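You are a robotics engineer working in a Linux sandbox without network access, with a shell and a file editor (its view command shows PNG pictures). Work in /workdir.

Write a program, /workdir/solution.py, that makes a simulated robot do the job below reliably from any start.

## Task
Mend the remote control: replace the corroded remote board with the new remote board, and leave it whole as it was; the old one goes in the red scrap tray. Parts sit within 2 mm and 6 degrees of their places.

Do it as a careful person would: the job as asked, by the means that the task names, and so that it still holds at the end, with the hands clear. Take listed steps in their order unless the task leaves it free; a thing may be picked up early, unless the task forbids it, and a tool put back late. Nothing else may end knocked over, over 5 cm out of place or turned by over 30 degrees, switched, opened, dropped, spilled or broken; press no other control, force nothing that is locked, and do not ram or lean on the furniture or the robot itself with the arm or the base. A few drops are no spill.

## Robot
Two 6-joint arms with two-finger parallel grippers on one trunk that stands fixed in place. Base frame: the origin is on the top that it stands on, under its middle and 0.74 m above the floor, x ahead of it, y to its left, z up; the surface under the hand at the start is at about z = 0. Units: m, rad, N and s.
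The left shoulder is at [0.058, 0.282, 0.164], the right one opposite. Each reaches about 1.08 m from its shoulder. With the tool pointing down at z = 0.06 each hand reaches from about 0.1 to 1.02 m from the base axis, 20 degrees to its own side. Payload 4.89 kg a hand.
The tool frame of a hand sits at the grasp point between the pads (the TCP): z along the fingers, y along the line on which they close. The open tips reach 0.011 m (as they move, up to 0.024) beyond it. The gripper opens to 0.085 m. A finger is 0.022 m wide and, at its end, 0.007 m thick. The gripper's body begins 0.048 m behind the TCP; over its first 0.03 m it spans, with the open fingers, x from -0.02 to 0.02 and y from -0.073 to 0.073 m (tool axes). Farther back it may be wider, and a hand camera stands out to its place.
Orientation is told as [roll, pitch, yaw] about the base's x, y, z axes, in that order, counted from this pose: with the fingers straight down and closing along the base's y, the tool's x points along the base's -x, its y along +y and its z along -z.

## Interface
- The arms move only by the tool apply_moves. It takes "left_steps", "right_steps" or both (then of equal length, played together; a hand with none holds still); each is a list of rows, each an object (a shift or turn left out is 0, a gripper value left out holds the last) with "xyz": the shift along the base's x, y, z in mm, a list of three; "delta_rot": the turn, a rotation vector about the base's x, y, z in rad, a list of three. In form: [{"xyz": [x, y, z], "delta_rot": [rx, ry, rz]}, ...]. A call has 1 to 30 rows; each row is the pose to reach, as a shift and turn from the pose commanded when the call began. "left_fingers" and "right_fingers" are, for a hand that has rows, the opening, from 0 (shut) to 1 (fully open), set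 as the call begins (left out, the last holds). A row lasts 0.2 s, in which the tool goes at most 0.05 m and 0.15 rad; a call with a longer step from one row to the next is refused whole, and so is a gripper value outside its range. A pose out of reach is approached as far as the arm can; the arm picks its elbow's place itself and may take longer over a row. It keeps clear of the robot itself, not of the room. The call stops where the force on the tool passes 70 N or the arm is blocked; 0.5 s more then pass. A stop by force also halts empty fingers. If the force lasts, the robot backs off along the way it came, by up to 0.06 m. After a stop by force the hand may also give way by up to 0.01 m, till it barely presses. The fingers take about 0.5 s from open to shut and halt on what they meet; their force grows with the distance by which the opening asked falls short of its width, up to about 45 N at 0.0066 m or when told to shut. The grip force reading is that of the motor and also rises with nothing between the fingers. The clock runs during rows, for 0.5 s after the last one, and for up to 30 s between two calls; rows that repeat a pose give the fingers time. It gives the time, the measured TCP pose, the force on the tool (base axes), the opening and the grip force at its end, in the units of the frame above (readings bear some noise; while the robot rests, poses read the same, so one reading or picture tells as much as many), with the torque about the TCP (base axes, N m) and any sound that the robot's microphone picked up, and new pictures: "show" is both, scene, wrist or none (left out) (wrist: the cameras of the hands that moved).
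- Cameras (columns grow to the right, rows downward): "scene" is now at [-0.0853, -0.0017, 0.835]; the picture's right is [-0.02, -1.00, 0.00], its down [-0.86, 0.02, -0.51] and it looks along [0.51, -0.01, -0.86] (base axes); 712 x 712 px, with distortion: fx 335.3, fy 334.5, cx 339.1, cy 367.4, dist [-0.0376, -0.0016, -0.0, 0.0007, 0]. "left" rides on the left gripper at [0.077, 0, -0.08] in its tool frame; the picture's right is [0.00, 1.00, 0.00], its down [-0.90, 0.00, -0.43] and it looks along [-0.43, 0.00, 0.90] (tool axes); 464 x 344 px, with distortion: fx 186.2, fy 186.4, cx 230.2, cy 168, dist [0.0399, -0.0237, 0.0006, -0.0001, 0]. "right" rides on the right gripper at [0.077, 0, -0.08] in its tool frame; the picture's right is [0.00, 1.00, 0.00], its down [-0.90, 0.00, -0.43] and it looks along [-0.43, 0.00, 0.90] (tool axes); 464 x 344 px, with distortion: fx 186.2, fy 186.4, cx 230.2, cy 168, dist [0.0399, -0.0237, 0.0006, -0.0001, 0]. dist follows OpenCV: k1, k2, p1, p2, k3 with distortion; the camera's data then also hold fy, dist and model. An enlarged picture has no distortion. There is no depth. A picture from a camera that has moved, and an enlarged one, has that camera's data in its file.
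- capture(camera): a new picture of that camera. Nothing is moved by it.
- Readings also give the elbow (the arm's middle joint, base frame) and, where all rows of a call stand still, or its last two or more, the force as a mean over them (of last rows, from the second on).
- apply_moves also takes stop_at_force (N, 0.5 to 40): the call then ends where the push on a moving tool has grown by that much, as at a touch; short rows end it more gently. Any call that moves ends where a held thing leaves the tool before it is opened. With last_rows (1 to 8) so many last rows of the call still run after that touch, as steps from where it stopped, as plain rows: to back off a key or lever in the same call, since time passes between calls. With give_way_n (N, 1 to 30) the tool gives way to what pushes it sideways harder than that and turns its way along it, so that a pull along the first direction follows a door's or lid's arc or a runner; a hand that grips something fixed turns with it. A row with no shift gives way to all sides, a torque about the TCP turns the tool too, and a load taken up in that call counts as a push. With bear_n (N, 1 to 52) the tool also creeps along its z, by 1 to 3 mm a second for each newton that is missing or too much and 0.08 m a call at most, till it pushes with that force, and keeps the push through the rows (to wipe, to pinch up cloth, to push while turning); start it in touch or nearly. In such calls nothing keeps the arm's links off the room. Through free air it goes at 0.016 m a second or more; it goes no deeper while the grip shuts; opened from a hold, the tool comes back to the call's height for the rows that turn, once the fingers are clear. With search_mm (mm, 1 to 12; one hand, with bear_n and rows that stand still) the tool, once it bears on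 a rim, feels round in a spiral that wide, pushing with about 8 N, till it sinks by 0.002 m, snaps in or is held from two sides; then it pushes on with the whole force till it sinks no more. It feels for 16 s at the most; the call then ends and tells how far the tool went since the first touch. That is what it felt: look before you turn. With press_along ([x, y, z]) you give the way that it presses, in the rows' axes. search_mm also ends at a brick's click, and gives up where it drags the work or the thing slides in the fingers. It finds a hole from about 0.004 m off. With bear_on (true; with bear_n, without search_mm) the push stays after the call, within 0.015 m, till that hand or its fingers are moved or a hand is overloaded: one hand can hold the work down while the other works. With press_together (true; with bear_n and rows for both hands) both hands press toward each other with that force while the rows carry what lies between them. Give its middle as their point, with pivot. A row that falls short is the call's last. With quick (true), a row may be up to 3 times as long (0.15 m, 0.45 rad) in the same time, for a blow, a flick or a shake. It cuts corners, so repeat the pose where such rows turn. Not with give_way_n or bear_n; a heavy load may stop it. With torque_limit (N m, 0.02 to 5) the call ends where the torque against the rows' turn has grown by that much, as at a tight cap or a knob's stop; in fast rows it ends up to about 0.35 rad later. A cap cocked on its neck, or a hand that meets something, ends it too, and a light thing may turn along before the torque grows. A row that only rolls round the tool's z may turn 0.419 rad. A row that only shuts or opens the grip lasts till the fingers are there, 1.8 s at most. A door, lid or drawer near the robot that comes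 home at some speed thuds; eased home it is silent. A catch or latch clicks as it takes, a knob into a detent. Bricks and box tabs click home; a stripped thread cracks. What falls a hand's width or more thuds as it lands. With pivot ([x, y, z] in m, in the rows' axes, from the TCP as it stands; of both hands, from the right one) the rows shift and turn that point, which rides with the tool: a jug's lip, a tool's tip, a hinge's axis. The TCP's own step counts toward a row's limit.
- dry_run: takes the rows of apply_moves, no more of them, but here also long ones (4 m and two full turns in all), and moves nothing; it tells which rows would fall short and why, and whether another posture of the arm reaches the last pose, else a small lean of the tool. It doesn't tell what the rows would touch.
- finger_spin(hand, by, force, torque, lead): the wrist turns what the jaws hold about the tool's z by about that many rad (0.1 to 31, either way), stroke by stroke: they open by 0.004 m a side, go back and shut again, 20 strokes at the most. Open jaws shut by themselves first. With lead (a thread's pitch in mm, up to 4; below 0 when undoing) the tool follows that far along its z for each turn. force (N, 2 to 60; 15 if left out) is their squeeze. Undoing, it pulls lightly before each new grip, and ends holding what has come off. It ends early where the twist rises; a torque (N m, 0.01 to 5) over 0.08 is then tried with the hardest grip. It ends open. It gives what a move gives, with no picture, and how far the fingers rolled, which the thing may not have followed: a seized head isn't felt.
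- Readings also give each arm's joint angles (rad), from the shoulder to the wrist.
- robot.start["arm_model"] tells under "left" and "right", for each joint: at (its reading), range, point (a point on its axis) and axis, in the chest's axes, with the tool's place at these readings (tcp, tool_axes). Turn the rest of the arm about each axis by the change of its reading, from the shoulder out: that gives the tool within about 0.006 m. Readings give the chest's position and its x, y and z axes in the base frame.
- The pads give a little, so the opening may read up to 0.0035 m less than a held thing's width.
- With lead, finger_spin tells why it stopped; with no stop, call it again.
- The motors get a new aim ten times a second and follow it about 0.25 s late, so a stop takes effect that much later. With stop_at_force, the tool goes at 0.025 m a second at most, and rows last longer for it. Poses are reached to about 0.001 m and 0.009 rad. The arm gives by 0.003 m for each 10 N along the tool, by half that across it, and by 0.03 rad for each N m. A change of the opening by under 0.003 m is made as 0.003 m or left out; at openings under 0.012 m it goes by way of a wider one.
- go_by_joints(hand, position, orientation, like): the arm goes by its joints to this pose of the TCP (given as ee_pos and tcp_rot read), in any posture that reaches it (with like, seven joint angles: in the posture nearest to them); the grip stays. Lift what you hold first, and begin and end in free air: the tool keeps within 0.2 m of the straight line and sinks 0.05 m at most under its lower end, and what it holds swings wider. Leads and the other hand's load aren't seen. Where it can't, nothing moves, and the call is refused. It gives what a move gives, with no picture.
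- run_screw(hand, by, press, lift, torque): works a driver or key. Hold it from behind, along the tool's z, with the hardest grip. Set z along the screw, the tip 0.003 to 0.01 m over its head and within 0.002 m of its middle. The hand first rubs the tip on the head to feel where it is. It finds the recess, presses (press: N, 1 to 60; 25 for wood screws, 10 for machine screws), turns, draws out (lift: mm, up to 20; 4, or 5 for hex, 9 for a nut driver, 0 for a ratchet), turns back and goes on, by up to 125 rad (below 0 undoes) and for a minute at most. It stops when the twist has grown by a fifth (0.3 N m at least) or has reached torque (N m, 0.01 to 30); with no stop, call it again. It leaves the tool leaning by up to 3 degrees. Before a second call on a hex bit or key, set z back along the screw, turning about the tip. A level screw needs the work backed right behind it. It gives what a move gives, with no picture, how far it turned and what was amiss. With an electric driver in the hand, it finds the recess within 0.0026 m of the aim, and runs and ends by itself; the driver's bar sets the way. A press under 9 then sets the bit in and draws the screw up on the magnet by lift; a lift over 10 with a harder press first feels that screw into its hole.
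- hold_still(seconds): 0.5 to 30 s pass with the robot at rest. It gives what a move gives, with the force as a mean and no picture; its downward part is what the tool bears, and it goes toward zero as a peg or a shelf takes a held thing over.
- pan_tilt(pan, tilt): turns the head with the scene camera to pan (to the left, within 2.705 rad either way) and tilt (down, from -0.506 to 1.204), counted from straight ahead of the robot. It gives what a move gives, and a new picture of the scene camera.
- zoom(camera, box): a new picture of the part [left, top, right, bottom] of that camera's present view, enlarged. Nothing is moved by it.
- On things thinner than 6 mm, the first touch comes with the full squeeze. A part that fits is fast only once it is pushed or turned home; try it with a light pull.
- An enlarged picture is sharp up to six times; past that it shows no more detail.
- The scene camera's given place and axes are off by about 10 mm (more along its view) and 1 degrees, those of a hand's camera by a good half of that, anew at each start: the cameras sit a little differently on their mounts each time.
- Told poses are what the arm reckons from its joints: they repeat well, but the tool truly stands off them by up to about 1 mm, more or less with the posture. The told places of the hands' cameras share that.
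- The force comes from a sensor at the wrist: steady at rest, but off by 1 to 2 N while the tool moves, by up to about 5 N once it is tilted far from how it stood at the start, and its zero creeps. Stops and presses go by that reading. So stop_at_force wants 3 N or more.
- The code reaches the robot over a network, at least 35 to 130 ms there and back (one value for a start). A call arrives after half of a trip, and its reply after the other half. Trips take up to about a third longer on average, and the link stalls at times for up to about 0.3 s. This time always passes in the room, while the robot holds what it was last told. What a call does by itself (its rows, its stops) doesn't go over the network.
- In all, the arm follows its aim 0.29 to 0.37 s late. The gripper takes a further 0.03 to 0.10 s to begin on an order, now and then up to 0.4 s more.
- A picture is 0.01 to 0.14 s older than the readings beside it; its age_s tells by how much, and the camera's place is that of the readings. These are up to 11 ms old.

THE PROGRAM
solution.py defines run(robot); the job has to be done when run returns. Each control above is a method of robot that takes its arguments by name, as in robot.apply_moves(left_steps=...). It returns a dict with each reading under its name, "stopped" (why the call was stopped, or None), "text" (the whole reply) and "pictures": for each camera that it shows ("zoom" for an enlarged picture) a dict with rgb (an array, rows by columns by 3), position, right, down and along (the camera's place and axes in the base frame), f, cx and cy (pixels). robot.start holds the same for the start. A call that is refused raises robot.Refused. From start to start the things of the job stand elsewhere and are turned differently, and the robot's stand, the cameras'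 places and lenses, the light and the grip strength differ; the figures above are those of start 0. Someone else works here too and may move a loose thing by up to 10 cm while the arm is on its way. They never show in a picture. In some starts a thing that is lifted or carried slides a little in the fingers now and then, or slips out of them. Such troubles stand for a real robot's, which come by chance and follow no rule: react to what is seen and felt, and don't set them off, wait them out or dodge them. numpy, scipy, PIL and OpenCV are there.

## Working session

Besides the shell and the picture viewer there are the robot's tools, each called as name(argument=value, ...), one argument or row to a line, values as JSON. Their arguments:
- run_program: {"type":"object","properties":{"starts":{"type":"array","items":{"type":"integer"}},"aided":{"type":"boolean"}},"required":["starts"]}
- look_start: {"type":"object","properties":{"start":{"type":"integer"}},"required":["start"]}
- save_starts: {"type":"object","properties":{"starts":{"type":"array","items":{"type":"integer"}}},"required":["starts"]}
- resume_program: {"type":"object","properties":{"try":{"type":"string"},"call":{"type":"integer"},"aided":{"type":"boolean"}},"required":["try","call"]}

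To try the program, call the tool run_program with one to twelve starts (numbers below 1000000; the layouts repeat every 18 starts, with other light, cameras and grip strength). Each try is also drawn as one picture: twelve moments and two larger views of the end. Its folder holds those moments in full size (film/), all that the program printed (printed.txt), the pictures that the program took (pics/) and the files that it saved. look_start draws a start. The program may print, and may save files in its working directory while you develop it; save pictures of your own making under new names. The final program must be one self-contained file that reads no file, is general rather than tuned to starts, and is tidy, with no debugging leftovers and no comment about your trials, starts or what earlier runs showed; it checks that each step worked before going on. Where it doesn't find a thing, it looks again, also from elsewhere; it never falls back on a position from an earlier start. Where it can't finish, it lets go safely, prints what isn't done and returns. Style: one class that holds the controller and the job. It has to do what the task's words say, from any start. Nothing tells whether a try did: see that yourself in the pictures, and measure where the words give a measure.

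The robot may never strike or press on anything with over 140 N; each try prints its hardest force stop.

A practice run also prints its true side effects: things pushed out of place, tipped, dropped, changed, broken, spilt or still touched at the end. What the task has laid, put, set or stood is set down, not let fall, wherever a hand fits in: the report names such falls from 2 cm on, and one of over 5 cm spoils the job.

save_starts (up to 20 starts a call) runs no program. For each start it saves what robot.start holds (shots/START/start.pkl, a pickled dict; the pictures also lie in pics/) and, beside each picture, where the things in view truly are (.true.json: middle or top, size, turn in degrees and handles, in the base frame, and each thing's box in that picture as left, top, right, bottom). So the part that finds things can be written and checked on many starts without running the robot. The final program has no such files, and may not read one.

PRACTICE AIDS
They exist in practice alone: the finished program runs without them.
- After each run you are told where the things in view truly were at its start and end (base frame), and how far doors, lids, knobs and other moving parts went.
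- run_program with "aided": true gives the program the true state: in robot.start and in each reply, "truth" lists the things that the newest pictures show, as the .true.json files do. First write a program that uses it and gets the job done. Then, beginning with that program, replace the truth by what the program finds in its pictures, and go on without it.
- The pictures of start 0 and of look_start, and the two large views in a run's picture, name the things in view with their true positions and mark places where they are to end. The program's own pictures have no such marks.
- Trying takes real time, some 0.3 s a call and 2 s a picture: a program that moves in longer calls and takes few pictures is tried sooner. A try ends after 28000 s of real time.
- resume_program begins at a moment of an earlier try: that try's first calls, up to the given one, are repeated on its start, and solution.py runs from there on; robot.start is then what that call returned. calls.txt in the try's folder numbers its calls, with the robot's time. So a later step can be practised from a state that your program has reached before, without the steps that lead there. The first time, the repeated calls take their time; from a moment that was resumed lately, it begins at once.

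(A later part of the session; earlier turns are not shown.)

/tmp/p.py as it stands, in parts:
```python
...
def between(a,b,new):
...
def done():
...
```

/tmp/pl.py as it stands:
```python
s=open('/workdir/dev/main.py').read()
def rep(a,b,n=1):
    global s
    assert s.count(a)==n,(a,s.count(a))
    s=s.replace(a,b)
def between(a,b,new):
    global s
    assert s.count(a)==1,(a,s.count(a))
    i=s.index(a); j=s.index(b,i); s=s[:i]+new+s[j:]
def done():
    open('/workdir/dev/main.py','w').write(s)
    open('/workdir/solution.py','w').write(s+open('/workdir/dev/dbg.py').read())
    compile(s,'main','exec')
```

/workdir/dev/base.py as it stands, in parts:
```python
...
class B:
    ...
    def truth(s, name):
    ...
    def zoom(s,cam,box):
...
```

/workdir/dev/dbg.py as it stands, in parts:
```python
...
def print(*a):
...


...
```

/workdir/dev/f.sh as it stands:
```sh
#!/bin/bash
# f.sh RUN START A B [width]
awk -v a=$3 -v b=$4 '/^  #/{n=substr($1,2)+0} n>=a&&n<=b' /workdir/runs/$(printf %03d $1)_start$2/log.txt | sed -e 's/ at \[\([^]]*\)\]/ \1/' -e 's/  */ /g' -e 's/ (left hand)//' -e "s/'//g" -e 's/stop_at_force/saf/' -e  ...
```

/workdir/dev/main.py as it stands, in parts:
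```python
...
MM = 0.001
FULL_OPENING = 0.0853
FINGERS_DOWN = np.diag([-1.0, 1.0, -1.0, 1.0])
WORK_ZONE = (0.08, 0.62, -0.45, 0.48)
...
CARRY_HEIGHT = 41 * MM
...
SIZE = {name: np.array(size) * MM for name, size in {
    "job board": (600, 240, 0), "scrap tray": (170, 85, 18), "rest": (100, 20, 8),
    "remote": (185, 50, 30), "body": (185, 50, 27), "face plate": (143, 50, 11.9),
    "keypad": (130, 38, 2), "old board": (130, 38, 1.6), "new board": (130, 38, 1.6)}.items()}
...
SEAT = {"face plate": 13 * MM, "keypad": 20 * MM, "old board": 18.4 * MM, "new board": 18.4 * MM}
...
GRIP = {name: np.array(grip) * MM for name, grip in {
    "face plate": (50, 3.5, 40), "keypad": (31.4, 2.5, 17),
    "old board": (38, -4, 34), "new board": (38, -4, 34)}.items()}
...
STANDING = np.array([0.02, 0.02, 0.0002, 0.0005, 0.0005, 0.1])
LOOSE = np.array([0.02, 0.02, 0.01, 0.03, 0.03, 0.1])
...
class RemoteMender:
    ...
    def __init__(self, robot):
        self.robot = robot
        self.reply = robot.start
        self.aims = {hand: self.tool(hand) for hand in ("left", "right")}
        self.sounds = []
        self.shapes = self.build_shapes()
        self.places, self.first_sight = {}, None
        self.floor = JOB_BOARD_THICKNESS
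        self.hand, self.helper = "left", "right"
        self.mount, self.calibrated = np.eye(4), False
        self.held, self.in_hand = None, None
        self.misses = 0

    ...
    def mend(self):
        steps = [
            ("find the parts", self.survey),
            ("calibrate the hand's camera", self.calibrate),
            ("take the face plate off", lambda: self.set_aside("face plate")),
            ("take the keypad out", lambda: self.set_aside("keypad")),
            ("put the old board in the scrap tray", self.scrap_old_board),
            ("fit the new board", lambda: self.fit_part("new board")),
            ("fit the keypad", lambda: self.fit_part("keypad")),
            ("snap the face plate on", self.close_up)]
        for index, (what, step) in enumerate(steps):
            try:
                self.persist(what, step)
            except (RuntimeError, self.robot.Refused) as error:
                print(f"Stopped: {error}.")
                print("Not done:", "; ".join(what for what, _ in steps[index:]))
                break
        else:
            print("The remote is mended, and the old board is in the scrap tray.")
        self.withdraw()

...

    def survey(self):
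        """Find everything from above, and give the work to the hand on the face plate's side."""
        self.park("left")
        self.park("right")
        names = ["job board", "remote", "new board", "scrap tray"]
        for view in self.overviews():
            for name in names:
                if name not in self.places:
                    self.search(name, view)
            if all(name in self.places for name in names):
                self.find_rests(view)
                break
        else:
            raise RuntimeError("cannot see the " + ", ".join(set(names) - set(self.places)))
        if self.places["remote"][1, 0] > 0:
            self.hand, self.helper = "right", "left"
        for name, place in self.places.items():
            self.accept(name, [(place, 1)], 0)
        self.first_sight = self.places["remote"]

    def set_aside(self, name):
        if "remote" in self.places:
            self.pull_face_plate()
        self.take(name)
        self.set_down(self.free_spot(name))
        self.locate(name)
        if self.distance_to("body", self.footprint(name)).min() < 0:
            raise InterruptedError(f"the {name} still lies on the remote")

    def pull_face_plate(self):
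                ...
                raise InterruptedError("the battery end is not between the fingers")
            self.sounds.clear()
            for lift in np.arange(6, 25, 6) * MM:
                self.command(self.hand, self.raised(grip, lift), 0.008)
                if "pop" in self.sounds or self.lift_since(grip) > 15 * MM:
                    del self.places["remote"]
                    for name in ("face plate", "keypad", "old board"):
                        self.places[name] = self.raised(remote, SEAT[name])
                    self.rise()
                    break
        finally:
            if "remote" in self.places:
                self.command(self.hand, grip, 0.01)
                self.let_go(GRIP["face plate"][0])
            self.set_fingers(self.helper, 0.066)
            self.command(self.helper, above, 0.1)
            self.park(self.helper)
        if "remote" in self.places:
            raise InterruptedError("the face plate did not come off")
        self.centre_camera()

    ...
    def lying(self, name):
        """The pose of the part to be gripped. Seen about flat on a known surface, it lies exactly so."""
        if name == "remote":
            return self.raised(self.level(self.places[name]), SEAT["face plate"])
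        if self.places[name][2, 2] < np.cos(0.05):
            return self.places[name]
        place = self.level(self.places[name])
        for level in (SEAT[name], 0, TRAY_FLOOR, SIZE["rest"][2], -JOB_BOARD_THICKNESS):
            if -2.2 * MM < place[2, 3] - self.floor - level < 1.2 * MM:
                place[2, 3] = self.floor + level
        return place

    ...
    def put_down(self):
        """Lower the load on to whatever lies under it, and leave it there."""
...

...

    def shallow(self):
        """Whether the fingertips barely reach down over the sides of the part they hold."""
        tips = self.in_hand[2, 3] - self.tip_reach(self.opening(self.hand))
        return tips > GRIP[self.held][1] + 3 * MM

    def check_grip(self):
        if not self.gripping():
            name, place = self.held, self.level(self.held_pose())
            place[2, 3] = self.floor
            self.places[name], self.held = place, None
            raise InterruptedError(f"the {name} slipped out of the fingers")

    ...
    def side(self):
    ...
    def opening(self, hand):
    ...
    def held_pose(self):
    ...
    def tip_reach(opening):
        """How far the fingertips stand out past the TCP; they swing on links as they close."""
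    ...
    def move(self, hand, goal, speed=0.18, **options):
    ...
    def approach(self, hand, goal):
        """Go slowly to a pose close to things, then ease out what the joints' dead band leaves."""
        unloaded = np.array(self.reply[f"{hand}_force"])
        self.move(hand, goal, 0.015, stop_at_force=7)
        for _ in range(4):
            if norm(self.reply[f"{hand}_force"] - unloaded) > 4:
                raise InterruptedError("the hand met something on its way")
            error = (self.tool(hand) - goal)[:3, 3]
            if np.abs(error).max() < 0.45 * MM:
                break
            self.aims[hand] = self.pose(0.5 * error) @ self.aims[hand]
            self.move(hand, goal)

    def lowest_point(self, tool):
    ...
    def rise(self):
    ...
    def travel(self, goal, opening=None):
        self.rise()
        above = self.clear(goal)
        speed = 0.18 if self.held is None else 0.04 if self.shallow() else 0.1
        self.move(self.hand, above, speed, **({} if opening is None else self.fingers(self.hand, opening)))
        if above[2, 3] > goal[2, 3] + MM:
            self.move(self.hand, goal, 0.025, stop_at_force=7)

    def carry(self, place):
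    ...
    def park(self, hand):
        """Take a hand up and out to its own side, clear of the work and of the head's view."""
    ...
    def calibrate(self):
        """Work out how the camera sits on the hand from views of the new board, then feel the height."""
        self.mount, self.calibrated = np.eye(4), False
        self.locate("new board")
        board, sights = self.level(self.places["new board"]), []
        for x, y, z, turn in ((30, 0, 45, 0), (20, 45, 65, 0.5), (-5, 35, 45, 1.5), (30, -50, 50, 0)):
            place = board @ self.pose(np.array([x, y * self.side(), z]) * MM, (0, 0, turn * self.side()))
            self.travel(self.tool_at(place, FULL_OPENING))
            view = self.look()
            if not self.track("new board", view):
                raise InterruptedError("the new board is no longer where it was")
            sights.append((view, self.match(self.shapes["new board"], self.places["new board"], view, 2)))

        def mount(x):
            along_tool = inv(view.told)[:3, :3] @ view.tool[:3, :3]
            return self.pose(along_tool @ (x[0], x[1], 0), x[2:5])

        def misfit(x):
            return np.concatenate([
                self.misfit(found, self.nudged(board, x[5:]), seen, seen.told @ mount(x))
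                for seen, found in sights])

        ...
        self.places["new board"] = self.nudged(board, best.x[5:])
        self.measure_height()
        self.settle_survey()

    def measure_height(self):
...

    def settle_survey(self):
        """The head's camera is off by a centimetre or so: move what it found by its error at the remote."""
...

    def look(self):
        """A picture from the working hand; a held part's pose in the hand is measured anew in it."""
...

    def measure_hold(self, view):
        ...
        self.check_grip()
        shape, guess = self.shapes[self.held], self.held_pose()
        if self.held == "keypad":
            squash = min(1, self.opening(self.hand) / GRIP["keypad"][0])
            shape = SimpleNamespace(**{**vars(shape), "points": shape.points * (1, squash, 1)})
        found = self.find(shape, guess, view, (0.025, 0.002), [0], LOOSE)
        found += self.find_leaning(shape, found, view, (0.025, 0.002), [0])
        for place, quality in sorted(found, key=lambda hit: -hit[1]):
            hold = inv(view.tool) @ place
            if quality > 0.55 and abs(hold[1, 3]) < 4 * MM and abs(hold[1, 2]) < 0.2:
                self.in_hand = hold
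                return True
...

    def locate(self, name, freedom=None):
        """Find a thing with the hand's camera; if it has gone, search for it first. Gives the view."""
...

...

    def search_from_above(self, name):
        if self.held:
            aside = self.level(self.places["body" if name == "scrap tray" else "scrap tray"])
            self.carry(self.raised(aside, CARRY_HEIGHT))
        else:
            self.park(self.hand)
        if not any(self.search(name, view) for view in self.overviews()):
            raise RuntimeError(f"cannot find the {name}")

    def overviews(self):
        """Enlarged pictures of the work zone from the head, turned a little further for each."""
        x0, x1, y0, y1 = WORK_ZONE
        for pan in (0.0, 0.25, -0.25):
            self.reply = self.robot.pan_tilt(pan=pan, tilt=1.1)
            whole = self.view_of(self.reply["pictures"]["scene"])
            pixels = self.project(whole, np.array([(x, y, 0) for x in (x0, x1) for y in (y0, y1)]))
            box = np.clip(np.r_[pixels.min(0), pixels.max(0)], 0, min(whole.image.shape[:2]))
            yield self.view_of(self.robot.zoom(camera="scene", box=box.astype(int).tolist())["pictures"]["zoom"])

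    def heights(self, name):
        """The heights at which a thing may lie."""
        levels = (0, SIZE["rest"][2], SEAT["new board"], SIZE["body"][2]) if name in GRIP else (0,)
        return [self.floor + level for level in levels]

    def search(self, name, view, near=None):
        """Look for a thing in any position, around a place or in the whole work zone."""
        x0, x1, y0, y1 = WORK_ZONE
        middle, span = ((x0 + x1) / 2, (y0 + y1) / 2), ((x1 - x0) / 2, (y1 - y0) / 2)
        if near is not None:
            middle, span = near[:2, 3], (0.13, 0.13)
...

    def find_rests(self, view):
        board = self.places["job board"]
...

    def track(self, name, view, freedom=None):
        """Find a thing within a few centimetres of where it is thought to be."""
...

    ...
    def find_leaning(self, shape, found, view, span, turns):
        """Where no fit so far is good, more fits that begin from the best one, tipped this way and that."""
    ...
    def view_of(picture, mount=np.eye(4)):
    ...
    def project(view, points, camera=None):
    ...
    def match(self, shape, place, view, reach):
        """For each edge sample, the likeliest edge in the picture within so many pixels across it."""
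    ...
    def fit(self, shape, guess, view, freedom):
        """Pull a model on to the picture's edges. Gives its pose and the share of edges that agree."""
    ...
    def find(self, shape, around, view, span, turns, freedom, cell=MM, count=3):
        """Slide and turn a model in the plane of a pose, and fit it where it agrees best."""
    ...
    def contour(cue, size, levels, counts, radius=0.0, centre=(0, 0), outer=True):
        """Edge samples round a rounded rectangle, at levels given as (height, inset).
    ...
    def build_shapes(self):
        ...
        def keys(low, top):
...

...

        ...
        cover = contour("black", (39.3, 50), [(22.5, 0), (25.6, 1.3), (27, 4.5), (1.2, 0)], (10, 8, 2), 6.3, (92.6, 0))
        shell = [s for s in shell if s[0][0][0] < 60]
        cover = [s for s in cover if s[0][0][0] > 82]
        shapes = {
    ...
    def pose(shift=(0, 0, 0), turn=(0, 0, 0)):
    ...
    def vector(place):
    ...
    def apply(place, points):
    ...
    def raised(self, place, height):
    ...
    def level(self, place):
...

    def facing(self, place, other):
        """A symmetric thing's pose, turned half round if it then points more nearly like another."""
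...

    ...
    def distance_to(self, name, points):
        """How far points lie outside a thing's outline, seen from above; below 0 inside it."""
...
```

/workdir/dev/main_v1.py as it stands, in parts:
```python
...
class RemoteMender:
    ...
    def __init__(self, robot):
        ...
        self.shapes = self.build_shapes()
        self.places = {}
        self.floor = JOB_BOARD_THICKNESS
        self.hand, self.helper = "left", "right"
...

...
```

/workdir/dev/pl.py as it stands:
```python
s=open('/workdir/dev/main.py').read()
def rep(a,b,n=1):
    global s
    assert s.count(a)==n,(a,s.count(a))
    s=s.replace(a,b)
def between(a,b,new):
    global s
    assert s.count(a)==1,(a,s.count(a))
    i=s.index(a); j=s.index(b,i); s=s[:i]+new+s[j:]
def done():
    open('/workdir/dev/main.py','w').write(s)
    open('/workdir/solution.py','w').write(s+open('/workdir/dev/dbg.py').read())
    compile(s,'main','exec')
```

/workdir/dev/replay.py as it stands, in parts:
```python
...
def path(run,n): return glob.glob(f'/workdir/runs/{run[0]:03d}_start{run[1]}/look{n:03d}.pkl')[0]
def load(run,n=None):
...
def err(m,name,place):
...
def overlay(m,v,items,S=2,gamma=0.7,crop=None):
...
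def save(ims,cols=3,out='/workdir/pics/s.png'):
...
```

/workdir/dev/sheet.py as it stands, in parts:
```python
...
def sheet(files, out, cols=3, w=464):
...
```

```bash
cd /workdir && dev/f.sh 42 27 52 84 175; python3 - <<'EOF'
import pickle
s,rep,t=pickle.load(open('/workdir/runs/042_start29/look296.pkl','rb'))
print(rep['text'][:900])
import glob
rows=[]
for f in sorted(glob.glob('/workdir/shots/*/start.pkl'))[:1]:
    d=pickle.load(open(f,'rb')); print([ (j['range']) for j in d['arm_model']['left']['joints']] if 'joints' in d['arm_model']['left'] else d['arm_model']['left'].keys())
EOF
```

```text
 #52 94s r n6 [0.2534 -0.0549 0.274] [-0.003 -0.398 1.122] F[0.7 1.1 -1.6] w0.0661 g0.1 
 #53 97s r n15 [0.5004 -0.4501 0.3403] [0.0 -0.003 -0.002] F[-0.5 0.9 0.1] w0.0661 g0.1 
 #54 98s l n1 [0.313 0.0667 0.07] [0.002 0.0 -2.023] F[0.7 -0.1 -0.7] w0.05 g31.8 {show: wrist} 
 HOLD [ 0.3 -0.6 25.1 0.5 -5.3 -3.3] face plate 312.6 67.2 44.9 yaw -115.7 tilt 0.3 | ERR xy [-0.4 0.2] z -0.1 yaw 0.3 (tilt 0)
 #55 99s l n1 [0.313 0.0667 0.07] [0.002 0.0 -2.023] F[0.6 -0.2 -0.7] w0.05 g31.2 {show: wrist} 
 HOLD [ 0.2 -0. 25.2 0.8 -5.7 -3.2] face plate 313.1 66.9 44.8 yaw -115.7 tilt 0.3 | ERR xy [ 0.1 -0.1] z -0.2 yaw 0.3 (tilt 0)
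 #56 103s l n16 [0.3291 -0.2211 0.0735] [-0.003 0.005 -1.555] F[0.2 0.3 0.0] w0.05 g31.6 
 #57 104s l n1 [0.3291 -0.221 0.0735] [-0.003 0.005 -1.557] F[0.3 0.3 -0.1] w0.05 g31.5 {show: wrist} 
 HOLD [ 0.8 -0.9 27.8 3.2 -4.2 -1.9] face plate 328.1 -220.1 45.7 yaw -89.1 tilt 0.4 | ERR xy [-0.9 -0.1] z 0.7 yaw -0.1 (tilt 0)
 ACCEPT [1.0 0.25 0.22] rest 2 272.2 -213.1 7.2 yaw -89.6 tilt 0.0
 #58 107s l n9 [0.2728 -0.2143 0.0728] [0.007 0.005 -1.566] F[0.4 0.3 -0.5] w0.05 g31.9 
 #59 109s l n4 [0.2732 -0.2133 0.059] [0.007 0.005 -1.566] F[-0.1 -0.1 0.3] w0.05 g31.6 {saf: 7} 
 #60 110s l n1 [0.2732 -0.2133 0.0591] [0.007 0.005 -1.566] F[-0.1 0.0 0.1] w0.05 g31.6 {show: wrist} 
 HOLD [ 0.9 -0.7 27.6 -2.2 -3. -3.7] face plate 272.7 -212.3 31.5 yaw -89.5 tilt 0.5 | ERR xy [-0.3 0.7] z 0.5 yaw 0.5 (tilt 0)
 #61 112s l n8 [0.273 -0.2137 0.0415] [-0.002 0.005 -1.566] F[0.0 0.1 1.4] w0.0403 g0.2 {saf: 7} [row 8: the held thing left the tool
 #62 113s l n1 [0.273 -0.2137 0.0416] [-0.002 0.005 -1.566] F[0.5 0.0 0.2] w0.0403 g0.1 
Trying again to plate: the face plate slipped out of the fingers.
 #63 115s l n6 [0.2729 -0.2135 0.0802] [-0.002 0.005 -1.566] F[0.3 0.1 -0.6] w0.0403 g0.1 
 #64 116s l n2 [0.2725 -0.233 0.0798] [-0.002 -0.003 -1.566] F[0.1 0.5 0.1] w0.0851 g0.0 {left_fingers: 1.0} 
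 #65 118s l n4 [0.2726 -0.2328 0.07] [-0.002 -0.003 -1.566] F[0.3 0.2 0.6] w0.0851 g0.0 {saf: 7} 
 #66 119s l n1 [0.2726 -0.2328 0.07] [-0.002 -0.003 -1.566] F[0.5 0.4 0.6] w0.0851 g0.0 {show: wrist} 
 ACCEPT [1.0 0.29 0.29] face plate 274.2 -213.2 7.2 yaw -89.6 tilt 0.6 | ERR xy [-0.8 -0.2] z 0.2 yaw 0.4 (tilt 0)
 #67 120s l n3 [0.2727 -0.233 0.0799] [-0.002 -0.003 -1.566] F[0.2 0.1 -0.4] w0.0851 g0.0 
 #68 121s l n2 [0.2742 -0.213 0.0797] [-0.002 -0.003 -1.564] F[0.5 -0.3 -0.5] w0.0583 g0.0 {left_fingers: 0.68} 
 #69 123s l n6 [0.274 -0.2139 0.0567] [-0.002 -0.003 -1.566] F[0.2 0.1 0.4] w0.0583 g0.1 {saf: 7} 
 #70 125s l n5 [0.2741 -0.2134 0.0459] [-0.002 -0.004 -1.564] F[0.0 0.1 0.3] w0.0583 g0.1 {saf: 7} 
 #71 126s l n1 [0.2741 -0.2135 0.046] [-0.002 -0.004 -1.566] F[0.0 0.3 0.1] w0.0583 g0.2 {show: wrist} 
 ACCEPT [0.9 0.29 0.29] face plate 274.1 -213. 7.4 yaw -89.6 tilt 0.1 | ERR xy [-0.9 -0. ] z 0.4 yaw 0.4 (tilt 0)
 #72 128s l n6 [0.2743 -0.2126 0.0314] [-0.002 -0.003 -1.564] F[0.0 -0.2 -0.1] w0.0583 g0.0 {saf: 7} 
 #73 129s l n4 [0.2744 -0.2129 0.0317] [0.0 -0.002 -1.564] F[-0.2 0.6 2.6] w0.05 g31.0 {left_fingers: 0.469} 
 #74 131s l n6 [0.2744 -0.2128 0.0693] [0.0 0.002 -1.564] F[0.5 0.1 -1.4] w0.05 g31.8 
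 #75 132s l n1 [0.2743 -0.2128 0.0692] [0.0 0.002 -1.564] F[0.4 -0.1 -1.3] w0.05 g31.4 {show: wrist} 
 HOLD [-0.6 -0.8 24.6 -1.2 -4.8 -0.8] face plate 273.5 -213.3 44.6 yaw -89.6 tilt 0.2 | ERR xy [-0.5 0.7] z 0.6 yaw 0.4 (tilt 0)
 #76 134s l n4 [0.3251 -0.2204 0.0728] [0.0 0.002 -1.564] F[-0.3 -0.2 -0.6] w0.05 g31.0 
 #77 135s l n1 [0.325 -0.2204 0.0729] [0.0 0.002 -1.564] F[0.0 -0.2 -0.7] w0.05 g31.4 {show: wrist} 
 HOLD [-0.2 -0.5 24.6 0.6 -3.4 -0.9] face plate 324.5 -220.5 48.3 yaw -89.6 tilt 0.1 | ERR xy [-0.5 0.5] z 0.3 yaw 0.4 (tilt 0)
 ACCEPT [0.97 0.25 0.25] rest 2 272.6 -213. 7.2 yaw -89.6 tilt 0.0
 #78 137s l n4 [0.2735 -0.2127 0.0701] [0.0 0.002 -1.564] F[0.5 -0.1 -0.2] w0.05 g31.4 
 #79 139s l n4 [0.2734 -0.2126 0.0563] [0.0 0.002 -1.564] F[-0.2 0.0 -0.1] w0.05 g31.4 {saf: 7} 
 #80 140s l n1 [0.2734 -0.2127 0.0563] [0.0 0.002 -1.564] F[0.2 0.0 -0.1] w0.05 g31.0 {show: wrist} 
 HOLD [-0.4 -0.6 24.5 -1.3 -3.4 -1.4] face plate 272.8 -213. 31.8 yaw -89.5 tilt 0.1 | ERR xy [-0.2 -0. ] z 0.8 yaw 0.5 (tilt 0)
 #81 142s l n8 [0.2734 -0.2128 0.0374] [0.0 0.002 -1.564] F[0.1 -0.5 -0.7] w0.05 g31.3 {saf: 7} 
 #82 145s l n13 [0.2734 -0.2131 0.0319] [0.0 0.0 -1.564] F[0.0 0.4 0.6] w0.05 g31.4 {saf: 4} [row 12: F
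 #83 147s l n4 [0.2734 -0.2132 0.0318] [0.0 0.009 -1.564] F[-0.2 -0.1 -0.2] w0.058 g0.0 {left_fingers: 0.68} 
 #84 149s l n7 [0.2733 -0.2129 0.0801] [0.0 0.009 -1.564] F[0.1 -0.1 -1.1] w0.058 g0.0 
time_s: 465.9
left_ee_pos: [0.2322, -0.2155, 0.0963]
left_tcp_rot: [0.032, -0.005, -1.559]
left_force: [0.0, 0.1, 0.0]
left_mean force: [-0.14, 0.06, 0.11]
left_moment: [0.01, 0.0, 0.0]
left_gripper_width: 0.0391
left_grip_force: 0.0
left_joint angles: [1.112, 0.503, 0.0, 1.604, 2.124, 1.597, -0.449]
left_elbow: [0.144, 0.2339, 0.537]
right_ee_pos: [0.4997, -0.4505, 0.3396]
right_tcp_rot: [0.0, -0.002, 0.002]
right_force: [0.1, 0.5, -0.3]
right_mean force: [0.31, 0.54, -0.53]
right_moment: [-0.08, 0.03, 0.01]
right_gripper_width: 0.066
right_grip_force: 0.0
right_joint angles: [-0.379, -0.171, 0.0, 1.745, 1.574, 1.569, -0.38]
right_elbow: [-0.0052, -0.3869, 0.5828]
left joints allow a turn about the tool's z of: [1.92, 0.0]
chest position: [0.0002, -0.0, 0.1639]
chest axes: [[1.0, 0.0, 0.0], [0.0, 1.0, 0.0], [0.0, 0.0, 1.0]]
head pan, tilt: [0.0, 1.1]
dict_keys(['at', 'range', 'point', 'axis', 'slides', 'tcp', 'tool_axes'])
```

```bash
cd /workdir && python3 - <<'EOF'
import pickle,glob,json,numpy as np
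np.set_printoptions(suppress=True,precision=3,linewidth=200)
d=pickle.load(open(sorted(glob.glob('/workdir/shots/*/start.pkl'))[0],'rb'))
for h in('left','right'):
    a=d['arm_model'][h]
    for k in a: print(h,k,np.array(a[k]).round(3).tolist())
for s in range(18):
    f=glob.glob(f'/workdir/shots/{s}/pics/*scene.true.json')
    if not f: continue
    t=json.load(open(f[0])); t=t['things'] if isinstance(t,dict) and 'things' in t else t
    o={x['name']:x for x in t}
    print(s,*[f"{n[:6]}:{np.round(o[n].get('centre',o[n].get('top'))[:2],2)} {o[n].get('yaw')}" for n in('job board','remote body','new remote board','scrap tray') if n in o])
EOF
```

```text
left at [0.012, -0.007, 0.0, 1.816, 1.809, 1.571, 0.012]
left range [[-2.967, 2.967], [-1.658, 1.955], [0.0, 0.0], [0.035, 2.862], [-1.152, 4.765], [-2.967, 2.967], [-3.054, 3.054]]
left point [[0.06, 0.42, 0.0], [0.058, 0.282, 0.0], [0.058, 0.282, 0.0], [0.057, 0.413, 0.425], [0.438, 0.409, 0.333], [0.436, 0.282, 0.333], [0.536, 0.28, 0.233]]
left axis [[0.0, 0.0, -1.0], [0.012, 1.0, 0.0], [0.0, 0.0, 0.0], [0.012, 1.0, 0.0], [-0.012, -1.0, 0.0], [1.0, -0.012, 0.0], [-0.0, 0.0, 1.0]]Traceback (most recent call last):
  File "<stdin>", line 6, in <module>
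numpy._core._exceptions._UFuncOutputCastingError: Cannot cast ufunc 'multiply' output from dtype('float64') to dtype('bool') with casting rule 'same_kind'
```

```bash
cd /workdir && python3 - <<'EOF'
import pickle,glob,json,numpy as np
np.set_printoptions(suppress=True,precision=3,linewidth=200)
for s in range(18):
    f=glob.glob(f'/workdir/shots/{s}/pics/*scene.true.json')
    if not f: continue
    t=json.load(open(f[0])); t=t['things'] if isinstance(t,dict) and 'things' in t else t
    o={x['name']:x for x in t}
    print(s,*[f"{n[:6]}:{np.round(o[n].get('centre',o[n].get('top'))[:2],2)} {o[n].get('yaw')}" for n in('job board','remote body','new remote board','scrap tray') if n in o])
print(list(o))
EOF
```

```text
0 job bo:[0.29 0.1 ] -91.0 remote:[0.22 0.05] -93.0 new re:[ 0.36 -0.11] -91.0 scrap :[0.34 0.12] 172.0
1 job bo:[0.34 0.01] -98.0 remote:[0.34 0.06] -130.0 new re:[ 0.39 -0.2 ] -98.0 scrap :[0.38 0.22] -98.0
2 job bo:[0.25 0.07] -87.0 remote:[0.24 0.11] -45.0 new re:[ 0.34 -0.14] -87.0
3 job bo:[ 0.34 -0.  ] -88.0 remote:[ 0.3  -0.05] -70.0 new re:[ 0.43 -0.21] -88.0 scrap :[0.34 0.21] -88.0
4 job bo:[0.29 0.13] -87.0 remote:[0.24 0.08] -91.0 new re:[ 0.38 -0.08] -87.0 scrap :[0.29 0.34] -87.0
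5 job bo:[0.3  0.07] -89.0 remote:[0.32 0.1 ] -82.0 new re:[ 0.38 -0.14] -89.0
6 remote:[ 0.33 -0.  ] -103.0 new re:[ 0.41 -0.2 ] -90.0 scrap :[0.34 0.22] -90.0
7 remote:[0.28 0.04] -124.0 new re:[ 0.36 -0.14] -92.0 scrap :[0.31 0.28] -92.0
8 job bo:[0.34 0.01] -94.0 remote:[ 0.26 -0.01] -90.0 new re:[ 0.4  -0.21] -94.0 scrap :[0.36 0.21] -94.0
9 job bo:[ 0.35 -0.  ] -90.0 remote:[0.3  0.05] -116.0 new re:[ 0.42 -0.21] -90.0 scrap :[0.36 0.21] -90.0
10 job bo:[0.35 0.02] -91.0 remote:[0.33 0.01] -87.0 new re:[ 0.43 -0.19] -91.0 scrap :[0.37 0.23] -91.0
11 job bo:[ 0.35 -0.  ] -90.0 remote:[ 0.3  -0.05] -83.0 new re:[ 0.42 -0.21] -90.0 scrap :[0.36 0.21] -90.0
12 job bo:[0.35 0.01] -85.0 remote:[ 0.34 -0.05] -66.0 new re:[ 0.44 -0.2 ] -85.0 scrap :[0.34 0.22] -85.0
13 job bo:[0.25 0.06] -92.0 remote:[0.26 0.1 ] -46.0 new re:[ 0.32 -0.15] -92.0
14 job bo:[0.35 0.05] -86.0 remote:[ 0.3  -0.01] -88.0 new re:[ 0.44 -0.16] -86.0 scrap :[0.35 0.26] -86.0
15 remote:[0.32 0.  ] -123.0 new re:[ 0.4 -0.2] -95.0 scrap :[0.38 0.23] -95.0
16 job bo:[0.28 0.07] -92.0 remote:[0.31 0.12] -62.0 new re:[ 0.35 -0.14] -92.0 scrap :[0.29 0.28] -92.0
17 job bo:[0.35 0.01] -88.0 remote:[ 0.33 -0.03] -79.0 new re:[ 0.44 -0.2 ] -88.0 scrap :[0.36 0.22] -88.0
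['remote body', 'new remote board', 'rubber keypad', 'face plate', 'red scrap tray', 'remote control leaflet', 'scrap tray', 'job board']
```

```bash
cd /workdir && python3 - <<'EOF'
import re,glob,numpy as np
for d in sorted(glob.glob('/workdir/runs/0[234]*_start*')):
    try: L=open(d+'/log.txt').read().split('\n')
    except: continue
    last={}; n=0; out=[]; held=set()
    for l in L:
        m=re.match(r'  #(\d+)',l)
        if m: n=int(m.group(1))
        m=re.match(r' (?:NO)?HOLD \[[^]]*\] ([a-z ]+) at',l)
        if m: last.pop(m.group(1),None)
        m=re.match(r' ACCEPT \[[^]]*\] ([a-z 0-9]+) at \[([^]]*)\]',l)
        if m:
            k=m.group(1).replace('body','remote'); p=np.array(m.group(2).split(),float)[:2]
            if k in last and np.linalg.norm(p-last[k])>25: out.append(f'#{n} {k} {np.linalg.norm(p-last[k]):.0f}')
            last[k]=p
    if out: print(d[-11:],out)
EOF
```

```text
/022_start3 ['#18 remote 28', '#89 scrap tray 28']
/024_start9 ['#19 keypad 125']
/026_start3 ['#23 remote 28', '#141 scrap tray 29']
027_start10 ['#116 old board 54']
029_start16 ['#45 keypad 71']
030_start16 ['#30 keypad 98']
/033_start8 ['#7 new board 28', '#22 remote 26', '#121 scrap tray 26']
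038_start28 ['#7 new board 39', '#20 remote 35']
038_start30 ['#7 new board 26']
```

```bash
cd /workdir && cat dev/pl.py - > /tmp/p.py <<'EOF'
rep('"keypad": (31.4, 2.5, 17)','"keypad": (31.4, 2.5, 11)')
rep('''        self.places, self.first_sight = {}, None
''','''        self.places = {}
''')
rep('''            ("find the parts", self.survey),
            ("calibrate the hand's camera", self.calibrate),
''','''            ("find the remote and the new board", self.survey),
            ("calibrate the hand's camera", self.calibrate),
            ("find the scrap tray and the rests", self.map_surroundings),
''')
between('    def survey(self):','    def set_aside(self, name):','''    def survey(self):
        """Find the work, and give it to the hand on the face plate's side."""
        self.park(self.helper)
        self.search_from_above("remote")
        if self.places["remote"][1, 0] > 0:
            self.hand, self.helper = "right", "left"
        self.search_from_above("new board")
        self.park(self.helper)

    def map_surroundings(self):
        view = self.search_from_above("job board")
        found = self.find(self.shapes["rest"], self.places["job board"], view,
                          SIZE["job board"][:2] / 2, [0], STANDING, 1.5 * MM, 8)
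        rests = [self.places["new board"]]
        for place, quality in found:
            if quality > 0.7 and all(norm((place - other)[:2, 3]) > 0.06 for other in rests):
                rests.append(place)
        for index, place in enumerate(rests):
            self.places[f"rest {index}"] = self.on_floor(place)
        self.search_from_above("scrap tray")

''')
rep('''        self.measure_height()
        self.settle_survey()
''','''        self.measure_height()
''')
between('    def settle_survey(self):','    def look(self):','')
between('    def search_from_above(self, name):','    def heights(self, name):','''    def search_from_above(self, name):
        """Search the whole work zone, with the better camera first. Gives the view."""
        sources = [self.head_overviews] if self.held else [self.head_overviews, self.hand_overviews]
        for overviews in sources[::-1] if self.calibrated else sources:
            for view in overviews():
                if self.search(name, view):
                    return view
        raise RuntimeError(f"cannot find the {name}")

    def hand_overviews(self):
        for y in (0.0, 0.2, -0.2):
            self.travel(self.pose((0.3, y, 0.32)) @ FINGERS_DOWN, FULL_OPENING)
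            yield self.look()

    def head_overviews(self):
        """Enlarged pictures of the work zone, with the head turned a little further for each."""
        x0, x1, y0, y1 = WORK_ZONE
        if self.held is None:
            self.park(self.hand)
        for pan, aside in ((0.0, -0.2), (0.25, 0.2), (-0.25, 0.0)):
            if self.held:
                self.carry(self.places["job board"] @ self.pose((aside, 0, CARRY_HEIGHT)))
            self.reply = self.robot.pan_tilt(pan=pan, tilt=1.1)
            whole = self.view_of(self.reply["pictures"]["scene"])
            pixels = self.project(whole, np.array([(x, y, 0) for x in (x0, x1) for y in (y0, y1)]))
            box = np.clip(np.r_[pixels.min(0), pixels.max(0)], 0, min(whole.image.shape[:2]))
            yield self.view_of(self.robot.zoom(camera="scene", box=box.astype(int).tolist())["pictures"]["zoom"])

''')
between('    def find_rests(self, view):','    def track(self, name','')
rep('''            place = self.level(self.places[name])
            place[2, 3] = self.floor
            if self.held:
                toward''','''            place = self.on_floor(self.places[name])
            if self.held:
                toward''')
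rep('''            name, place = self.held, self.level(self.held_pose())
            place[2, 3] = self.floor
            self.places[name], self.held = place, None
''','''            name, self.held = self.held, None
            self.places[name] = self.on_floor(self.held_pose())
''')
rep('''    def facing(self, place, other):''','''    def on_floor(self, place):
        return self.raised(self.level(place), self.floor - place[2, 3])

    def facing(self, place, other):''')
# body model: inner face of the end wall
rep('''        shell = [s for s in shell if s[0][0][0] < 60]
''','''        wall = contour("hole", (176.2, 36), [(13, 0)], (12, 0, 0), 0, (20, 0))
        shell = [s for s in shell + wall if s[0][0][0] < 60]
''')
# hold gate
between('''        for place, quality in sorted(found, key=lambda hit: -hit[1]):
            hold = inv(view.tool)''','    def locate(self, name','''        deepest = self.tip_reach(self.opening(self.hand)) + shape.points[..., 2].max()
        for place, quality in sorted(found, key=lambda hit: 10 * norm((hit[0] - guess)[:3, 3]) - hit[1]):
            hold = inv(view.tool) @ place
            at_fingers = hold[2, 3] - hold[0, 3] * hold[2, 0]
            if quality > 0.55 and abs(hold[1, 3]) < 4 * MM and abs(hold[1, 2]) < 0.2 and at_fingers < deepest:
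                self.in_hand = hold
                return True
        return False

''')
rep('''            self.aims[hand] = self.pose(0.5 * error) @ self.aims[hand]
            self.move(hand, goal)
''','''            if norm(error) > 5 * MM:
                raise InterruptedError("the hand cannot reach there")
            self.aims[hand] = self.pose(0.5 * error) @ self.aims[hand]
            self.move(hand, goal)
''')
rep('''        self.rise()
        self.look()

    def grasp(self, name):''','''        self.rise()
        view = self.look()
        if self.distance_to("body", self.held_pose()[None, :3, 3])[0] < 0:
            hanging, standing = (self.fit(self.shapes["body"], place, view, STANDING)[1] for place in (
                self.held_pose() @ self.pose((0, 0, -SEAT[name])), self.places["body"]))
            if hanging > max(0.8, standing + 0.1):
                self.put_down()
                raise InterruptedError(f"the body came up with the {name}")

    def grasp(self, name):''')
done()
EOF
python3 /tmp/p.py && grep -n "at_fingers" dev/main.py
```

```text
655:            at_fingers = hold[2, 3] - hold[0, 3] * hold[2, 0]
656:            if quality > 0.55 and abs(hold[1, 3]) < 4 * MM and abs(hold[1, 2]) < 0.2 and at_fingers < deepest:
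```

```bash
cd /workdir && cat dev/pl.py - > /tmp/p.py <<'EOF'
between('''        deepest = self.tip_reach(''','    def locate(self, name','''        for place, quality in sorted(found, key=lambda hit: 10 * norm((hit[0] - guess)[:3, 3]) - hit[1]):
            hold = inv(view.tool) @ place
            _, aside, up = self.tips_on(hold)
            between_fingers = abs(aside) < 4 * MM and up < max(shape.points[..., 2].max(), 4 * MM)
            if quality > 0.55 and between_fingers and abs(hold[1, 2]) < 0.2:
                self.in_hand = hold
                return True
        return False

''')
between('    def shallow(self):','    def check_grip(self):','''    def tips_on(self, hold):
        """Where the fingertips are, in the frame of a part that is held so."""
        return self.apply(inv(hold), (0, 0, self.tip_reach(self.opening(self.hand))))

''')
rep('''        speed = 0.18 if self.held is None else 0.04 if self.shallow() else 0.1
''','''        speed = 0.18
        if self.held:
            speed = 0.04 if self.tips_on(self.in_hand)[2] > GRIP[self.held][1] + 3 * MM else 0.1
''')
done()
EOF
python3 /tmp/p.py; cat > /tmp/a.py <<'EOF'
import sys,re,glob; sys.path.insert(0,'/workdir/dev')
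from replay import *
ims=[]
for st,n in [(26,186),(27,472),(27,474),(27,477),(26,553),(26,558)]:
    m,v=load((42,st),n)
    print(st,n,v.shows_hold,err(m,'keypad',m.held_pose()),np.round(m.vector(m.in_hand@FINGERS_DOWN)*1000,1))
    v.boxes=v.boxes[:-1]
    sq=m.opening('left')/0.0314;sh=m.shapes['keypad']; m.shapes['keypad']=SimpleNamespace(**{**vars(sh),'points':sh.points*(1,sq,1)})
    ims.append(overlay(m,v,[('keypad',m.held_pose())],S=3,crop=(170,40,290,290)))
save(ims,6)
EOF
python3 /tmp/a.py
```

```text
26 186 True [-0.3  0.9  1.5 -0.3] [  6.7  -0.   28.   -3.3 -12.8   2.7]
27 472 False [-0.7  0.1  1.7 -0.6] [ 6.9 -0.  25.3  2.  -0.   1.3]
27 474 False [-0.3  0.1  0.9 -0.7] [ 6.9 -0.  25.3  2.  -0.   1.3]
27 477 False [-4.1 -8.9 -6.2  0.3] [ -3.7   0.1  34.1  34.5 -33.9  -6. ]
26 553 True [-1.4  1.8  4.5 -0.4] [   6.9    0.4   24.4 -103.7   35.7   10.3]
26 558 True [-2.4  1.6  6.3 -0.1] [  7.   -0.2  24.2 -87.6  37.4  -4. ]
```

View /workdir/pics/s.png

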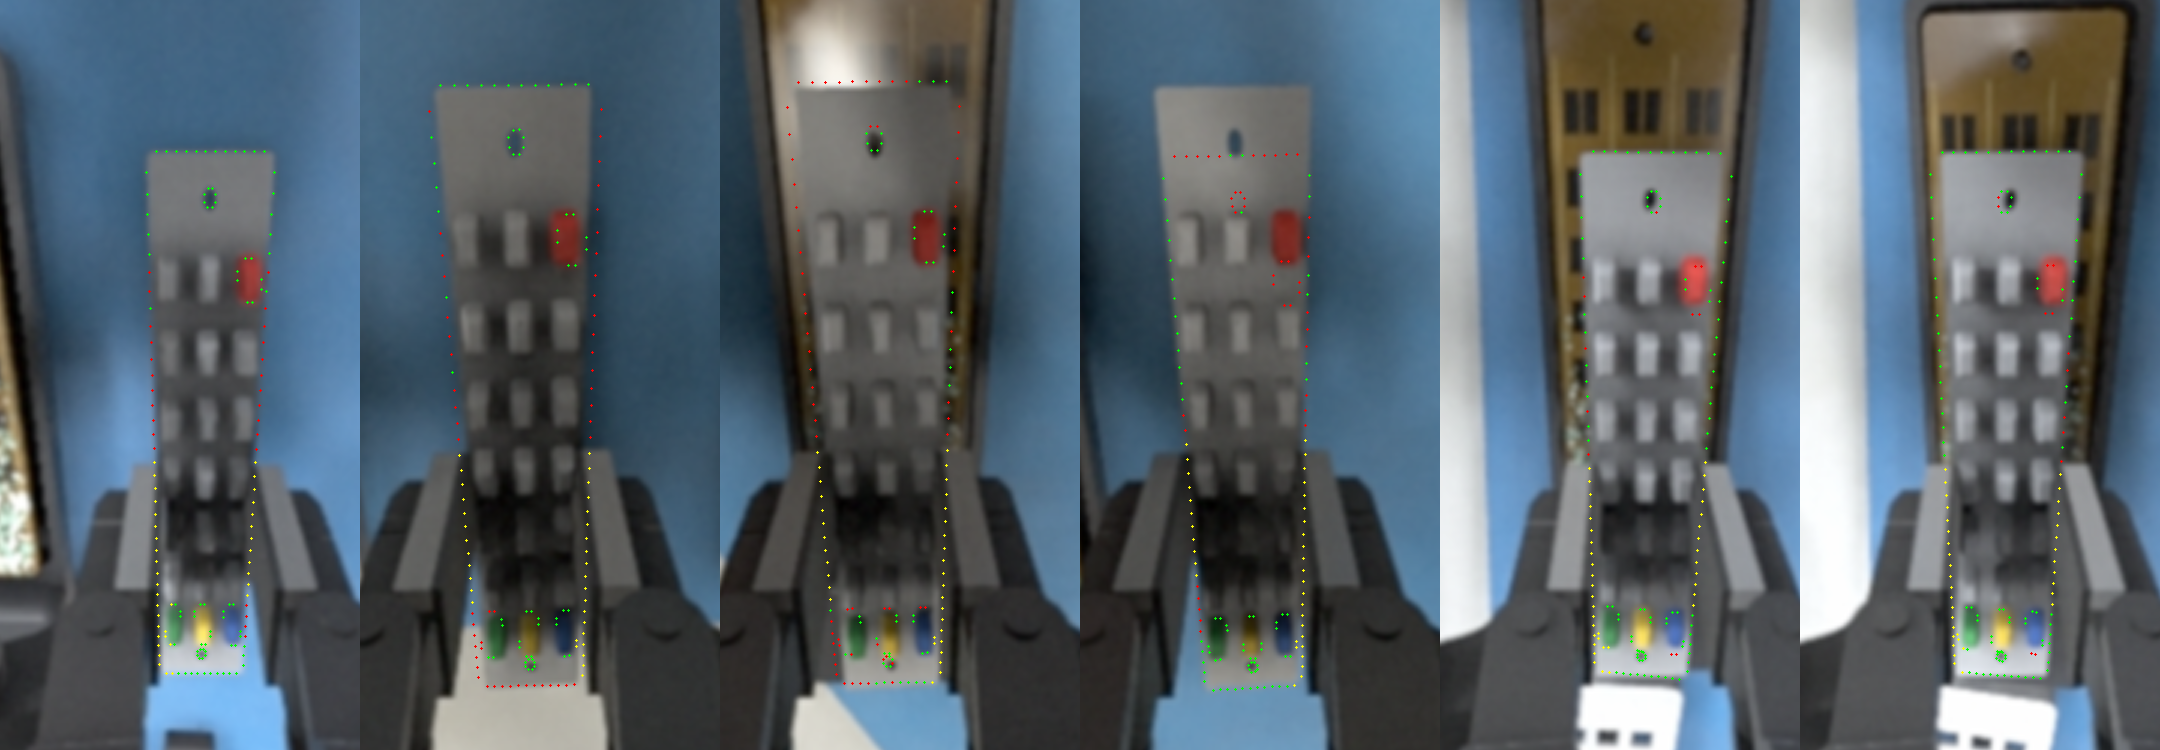

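```bash
cd /workdir && cat dev/pl.py - > /tmp/p.py <<'EOF'
between('''        shape, guess = self.shapes[self.held], self.held_pose()
''','''        for place, quality in sorted(found, key=lambda hit: 10''','''        shape, guess = self.shapes[self.held], self.held_pose()
        shapes, found = [shape], []
        if self.held == "keypad":
            # It is squashed evenly, by more where the fingers also catch its sheet.
            shapes = [SimpleNamespace(**{**vars(shape), "points": shape.points * (1, squash, 1)})
                      for squash in self.opening(self.hand) / GRIP["keypad"][0] * np.array([1, 0.9])]
        for shape in shapes:
            hits = self.find(shape, guess, view, (0.025, 0.002), [0], LOOSE)
            found += hits + self.find_leaning(shape, hits, view, (0.025, 0.002), [0])
''')
done()
EOF
python3 /tmp/p.py; cat > /tmp/a.py <<'EOF'
import sys,re,glob,time; sys.path.insert(0,'/workdir/dev')
from replay import *
rows=pickle.load(open('/tmp/rows.pkl','rb'))
a=[];t=time.time()
for r in rows:
    if r[2][:2]!='IN' or r[2]=='IN0': continue
    m,v=load((42,r[0]),r[1])
    if m.held!='keypad': continue
    e=err(m,'keypad',m.held_pose()); a.append(e)
    if not v.shows_hold or np.abs(e[:2]).max()>2 or abs(e[2])>3: print(r,v.shows_hold,e,m.truth['rubber keypad']['tilt'],np.round(m.vector(m.in_hand@FINGERS_DOWN)*1000,1))
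a=np.array(a); print(len(a),np.percentile(a,[5,50,95],axis=0),(time.time()-t)/len(a))
EOF
python3 /tmp/a.py
```

```text
(26, 189, 'IN11', False, 0.0185, 16.8) True [-0.4  1.7  3.4 -0.2] 2 [  6.7   0.1  28.5   2.8 -17.3   0.9]
(26, 191, 'IN11', False, 0.0185, 16.7) True [ 0.3  1.1  3.4 -0.3] 2 [  7.1   0.1  28.6  -0.9 -27.    4.5]
(26, 553, 'IN17', False, 0.0204, 8.5) True [-1.4  1.8  4.5 -0.4] 1 [   6.9    0.4   24.4 -103.7   35.7   10.3]
(26, 555, 'IN17', False, 0.0204, 8.8) True [-2.1  0.7  7.4  0. ] 7 [  6.8   0.4  25.4 -99.5  13.7   5. ]
(26, 558, 'IN17', False, 0.0204, 8.1) True [-2.4  1.6  6.3 -0.1] 6 [  7.   -0.2  24.2 -87.6  37.4  -4. ]
(26, 560, 'IN17', False, 0.0204, 8.7) True [-2.4  1.4  4.6 -0.8] 6 [  7.    0.2  27.3 -80.6 -10.2   3.7]
(27, 477, 'IN17', False, 0.0209, 13.3) True [-0.2 -0.1  3.4  0.2] 2 [  6.3   0.1  24.9  38.9 -17.1  -4.8]
(27, 479, 'IN17', False, 0.0209, 12.9) True [-3.7 -9.4 -5.5 -1.1] 2 [ -3.6   0.8  33.7  53.8 -19.2  18. ]
(27, 482, 'IN17', False, 0.0209, 13.0) True [-3.9 -8.8 -6.  -0.2] 2 [ -2.7  -0.2  33.4  46.5 -28.9   0.9]
98 [[-2.015 -0.9   -0.83  -0.7  ]
 [-0.15   0.3    1.    -0.15 ]
 [ 0.6    1.6    3.4    0.415]] 0.7426440229221266
```

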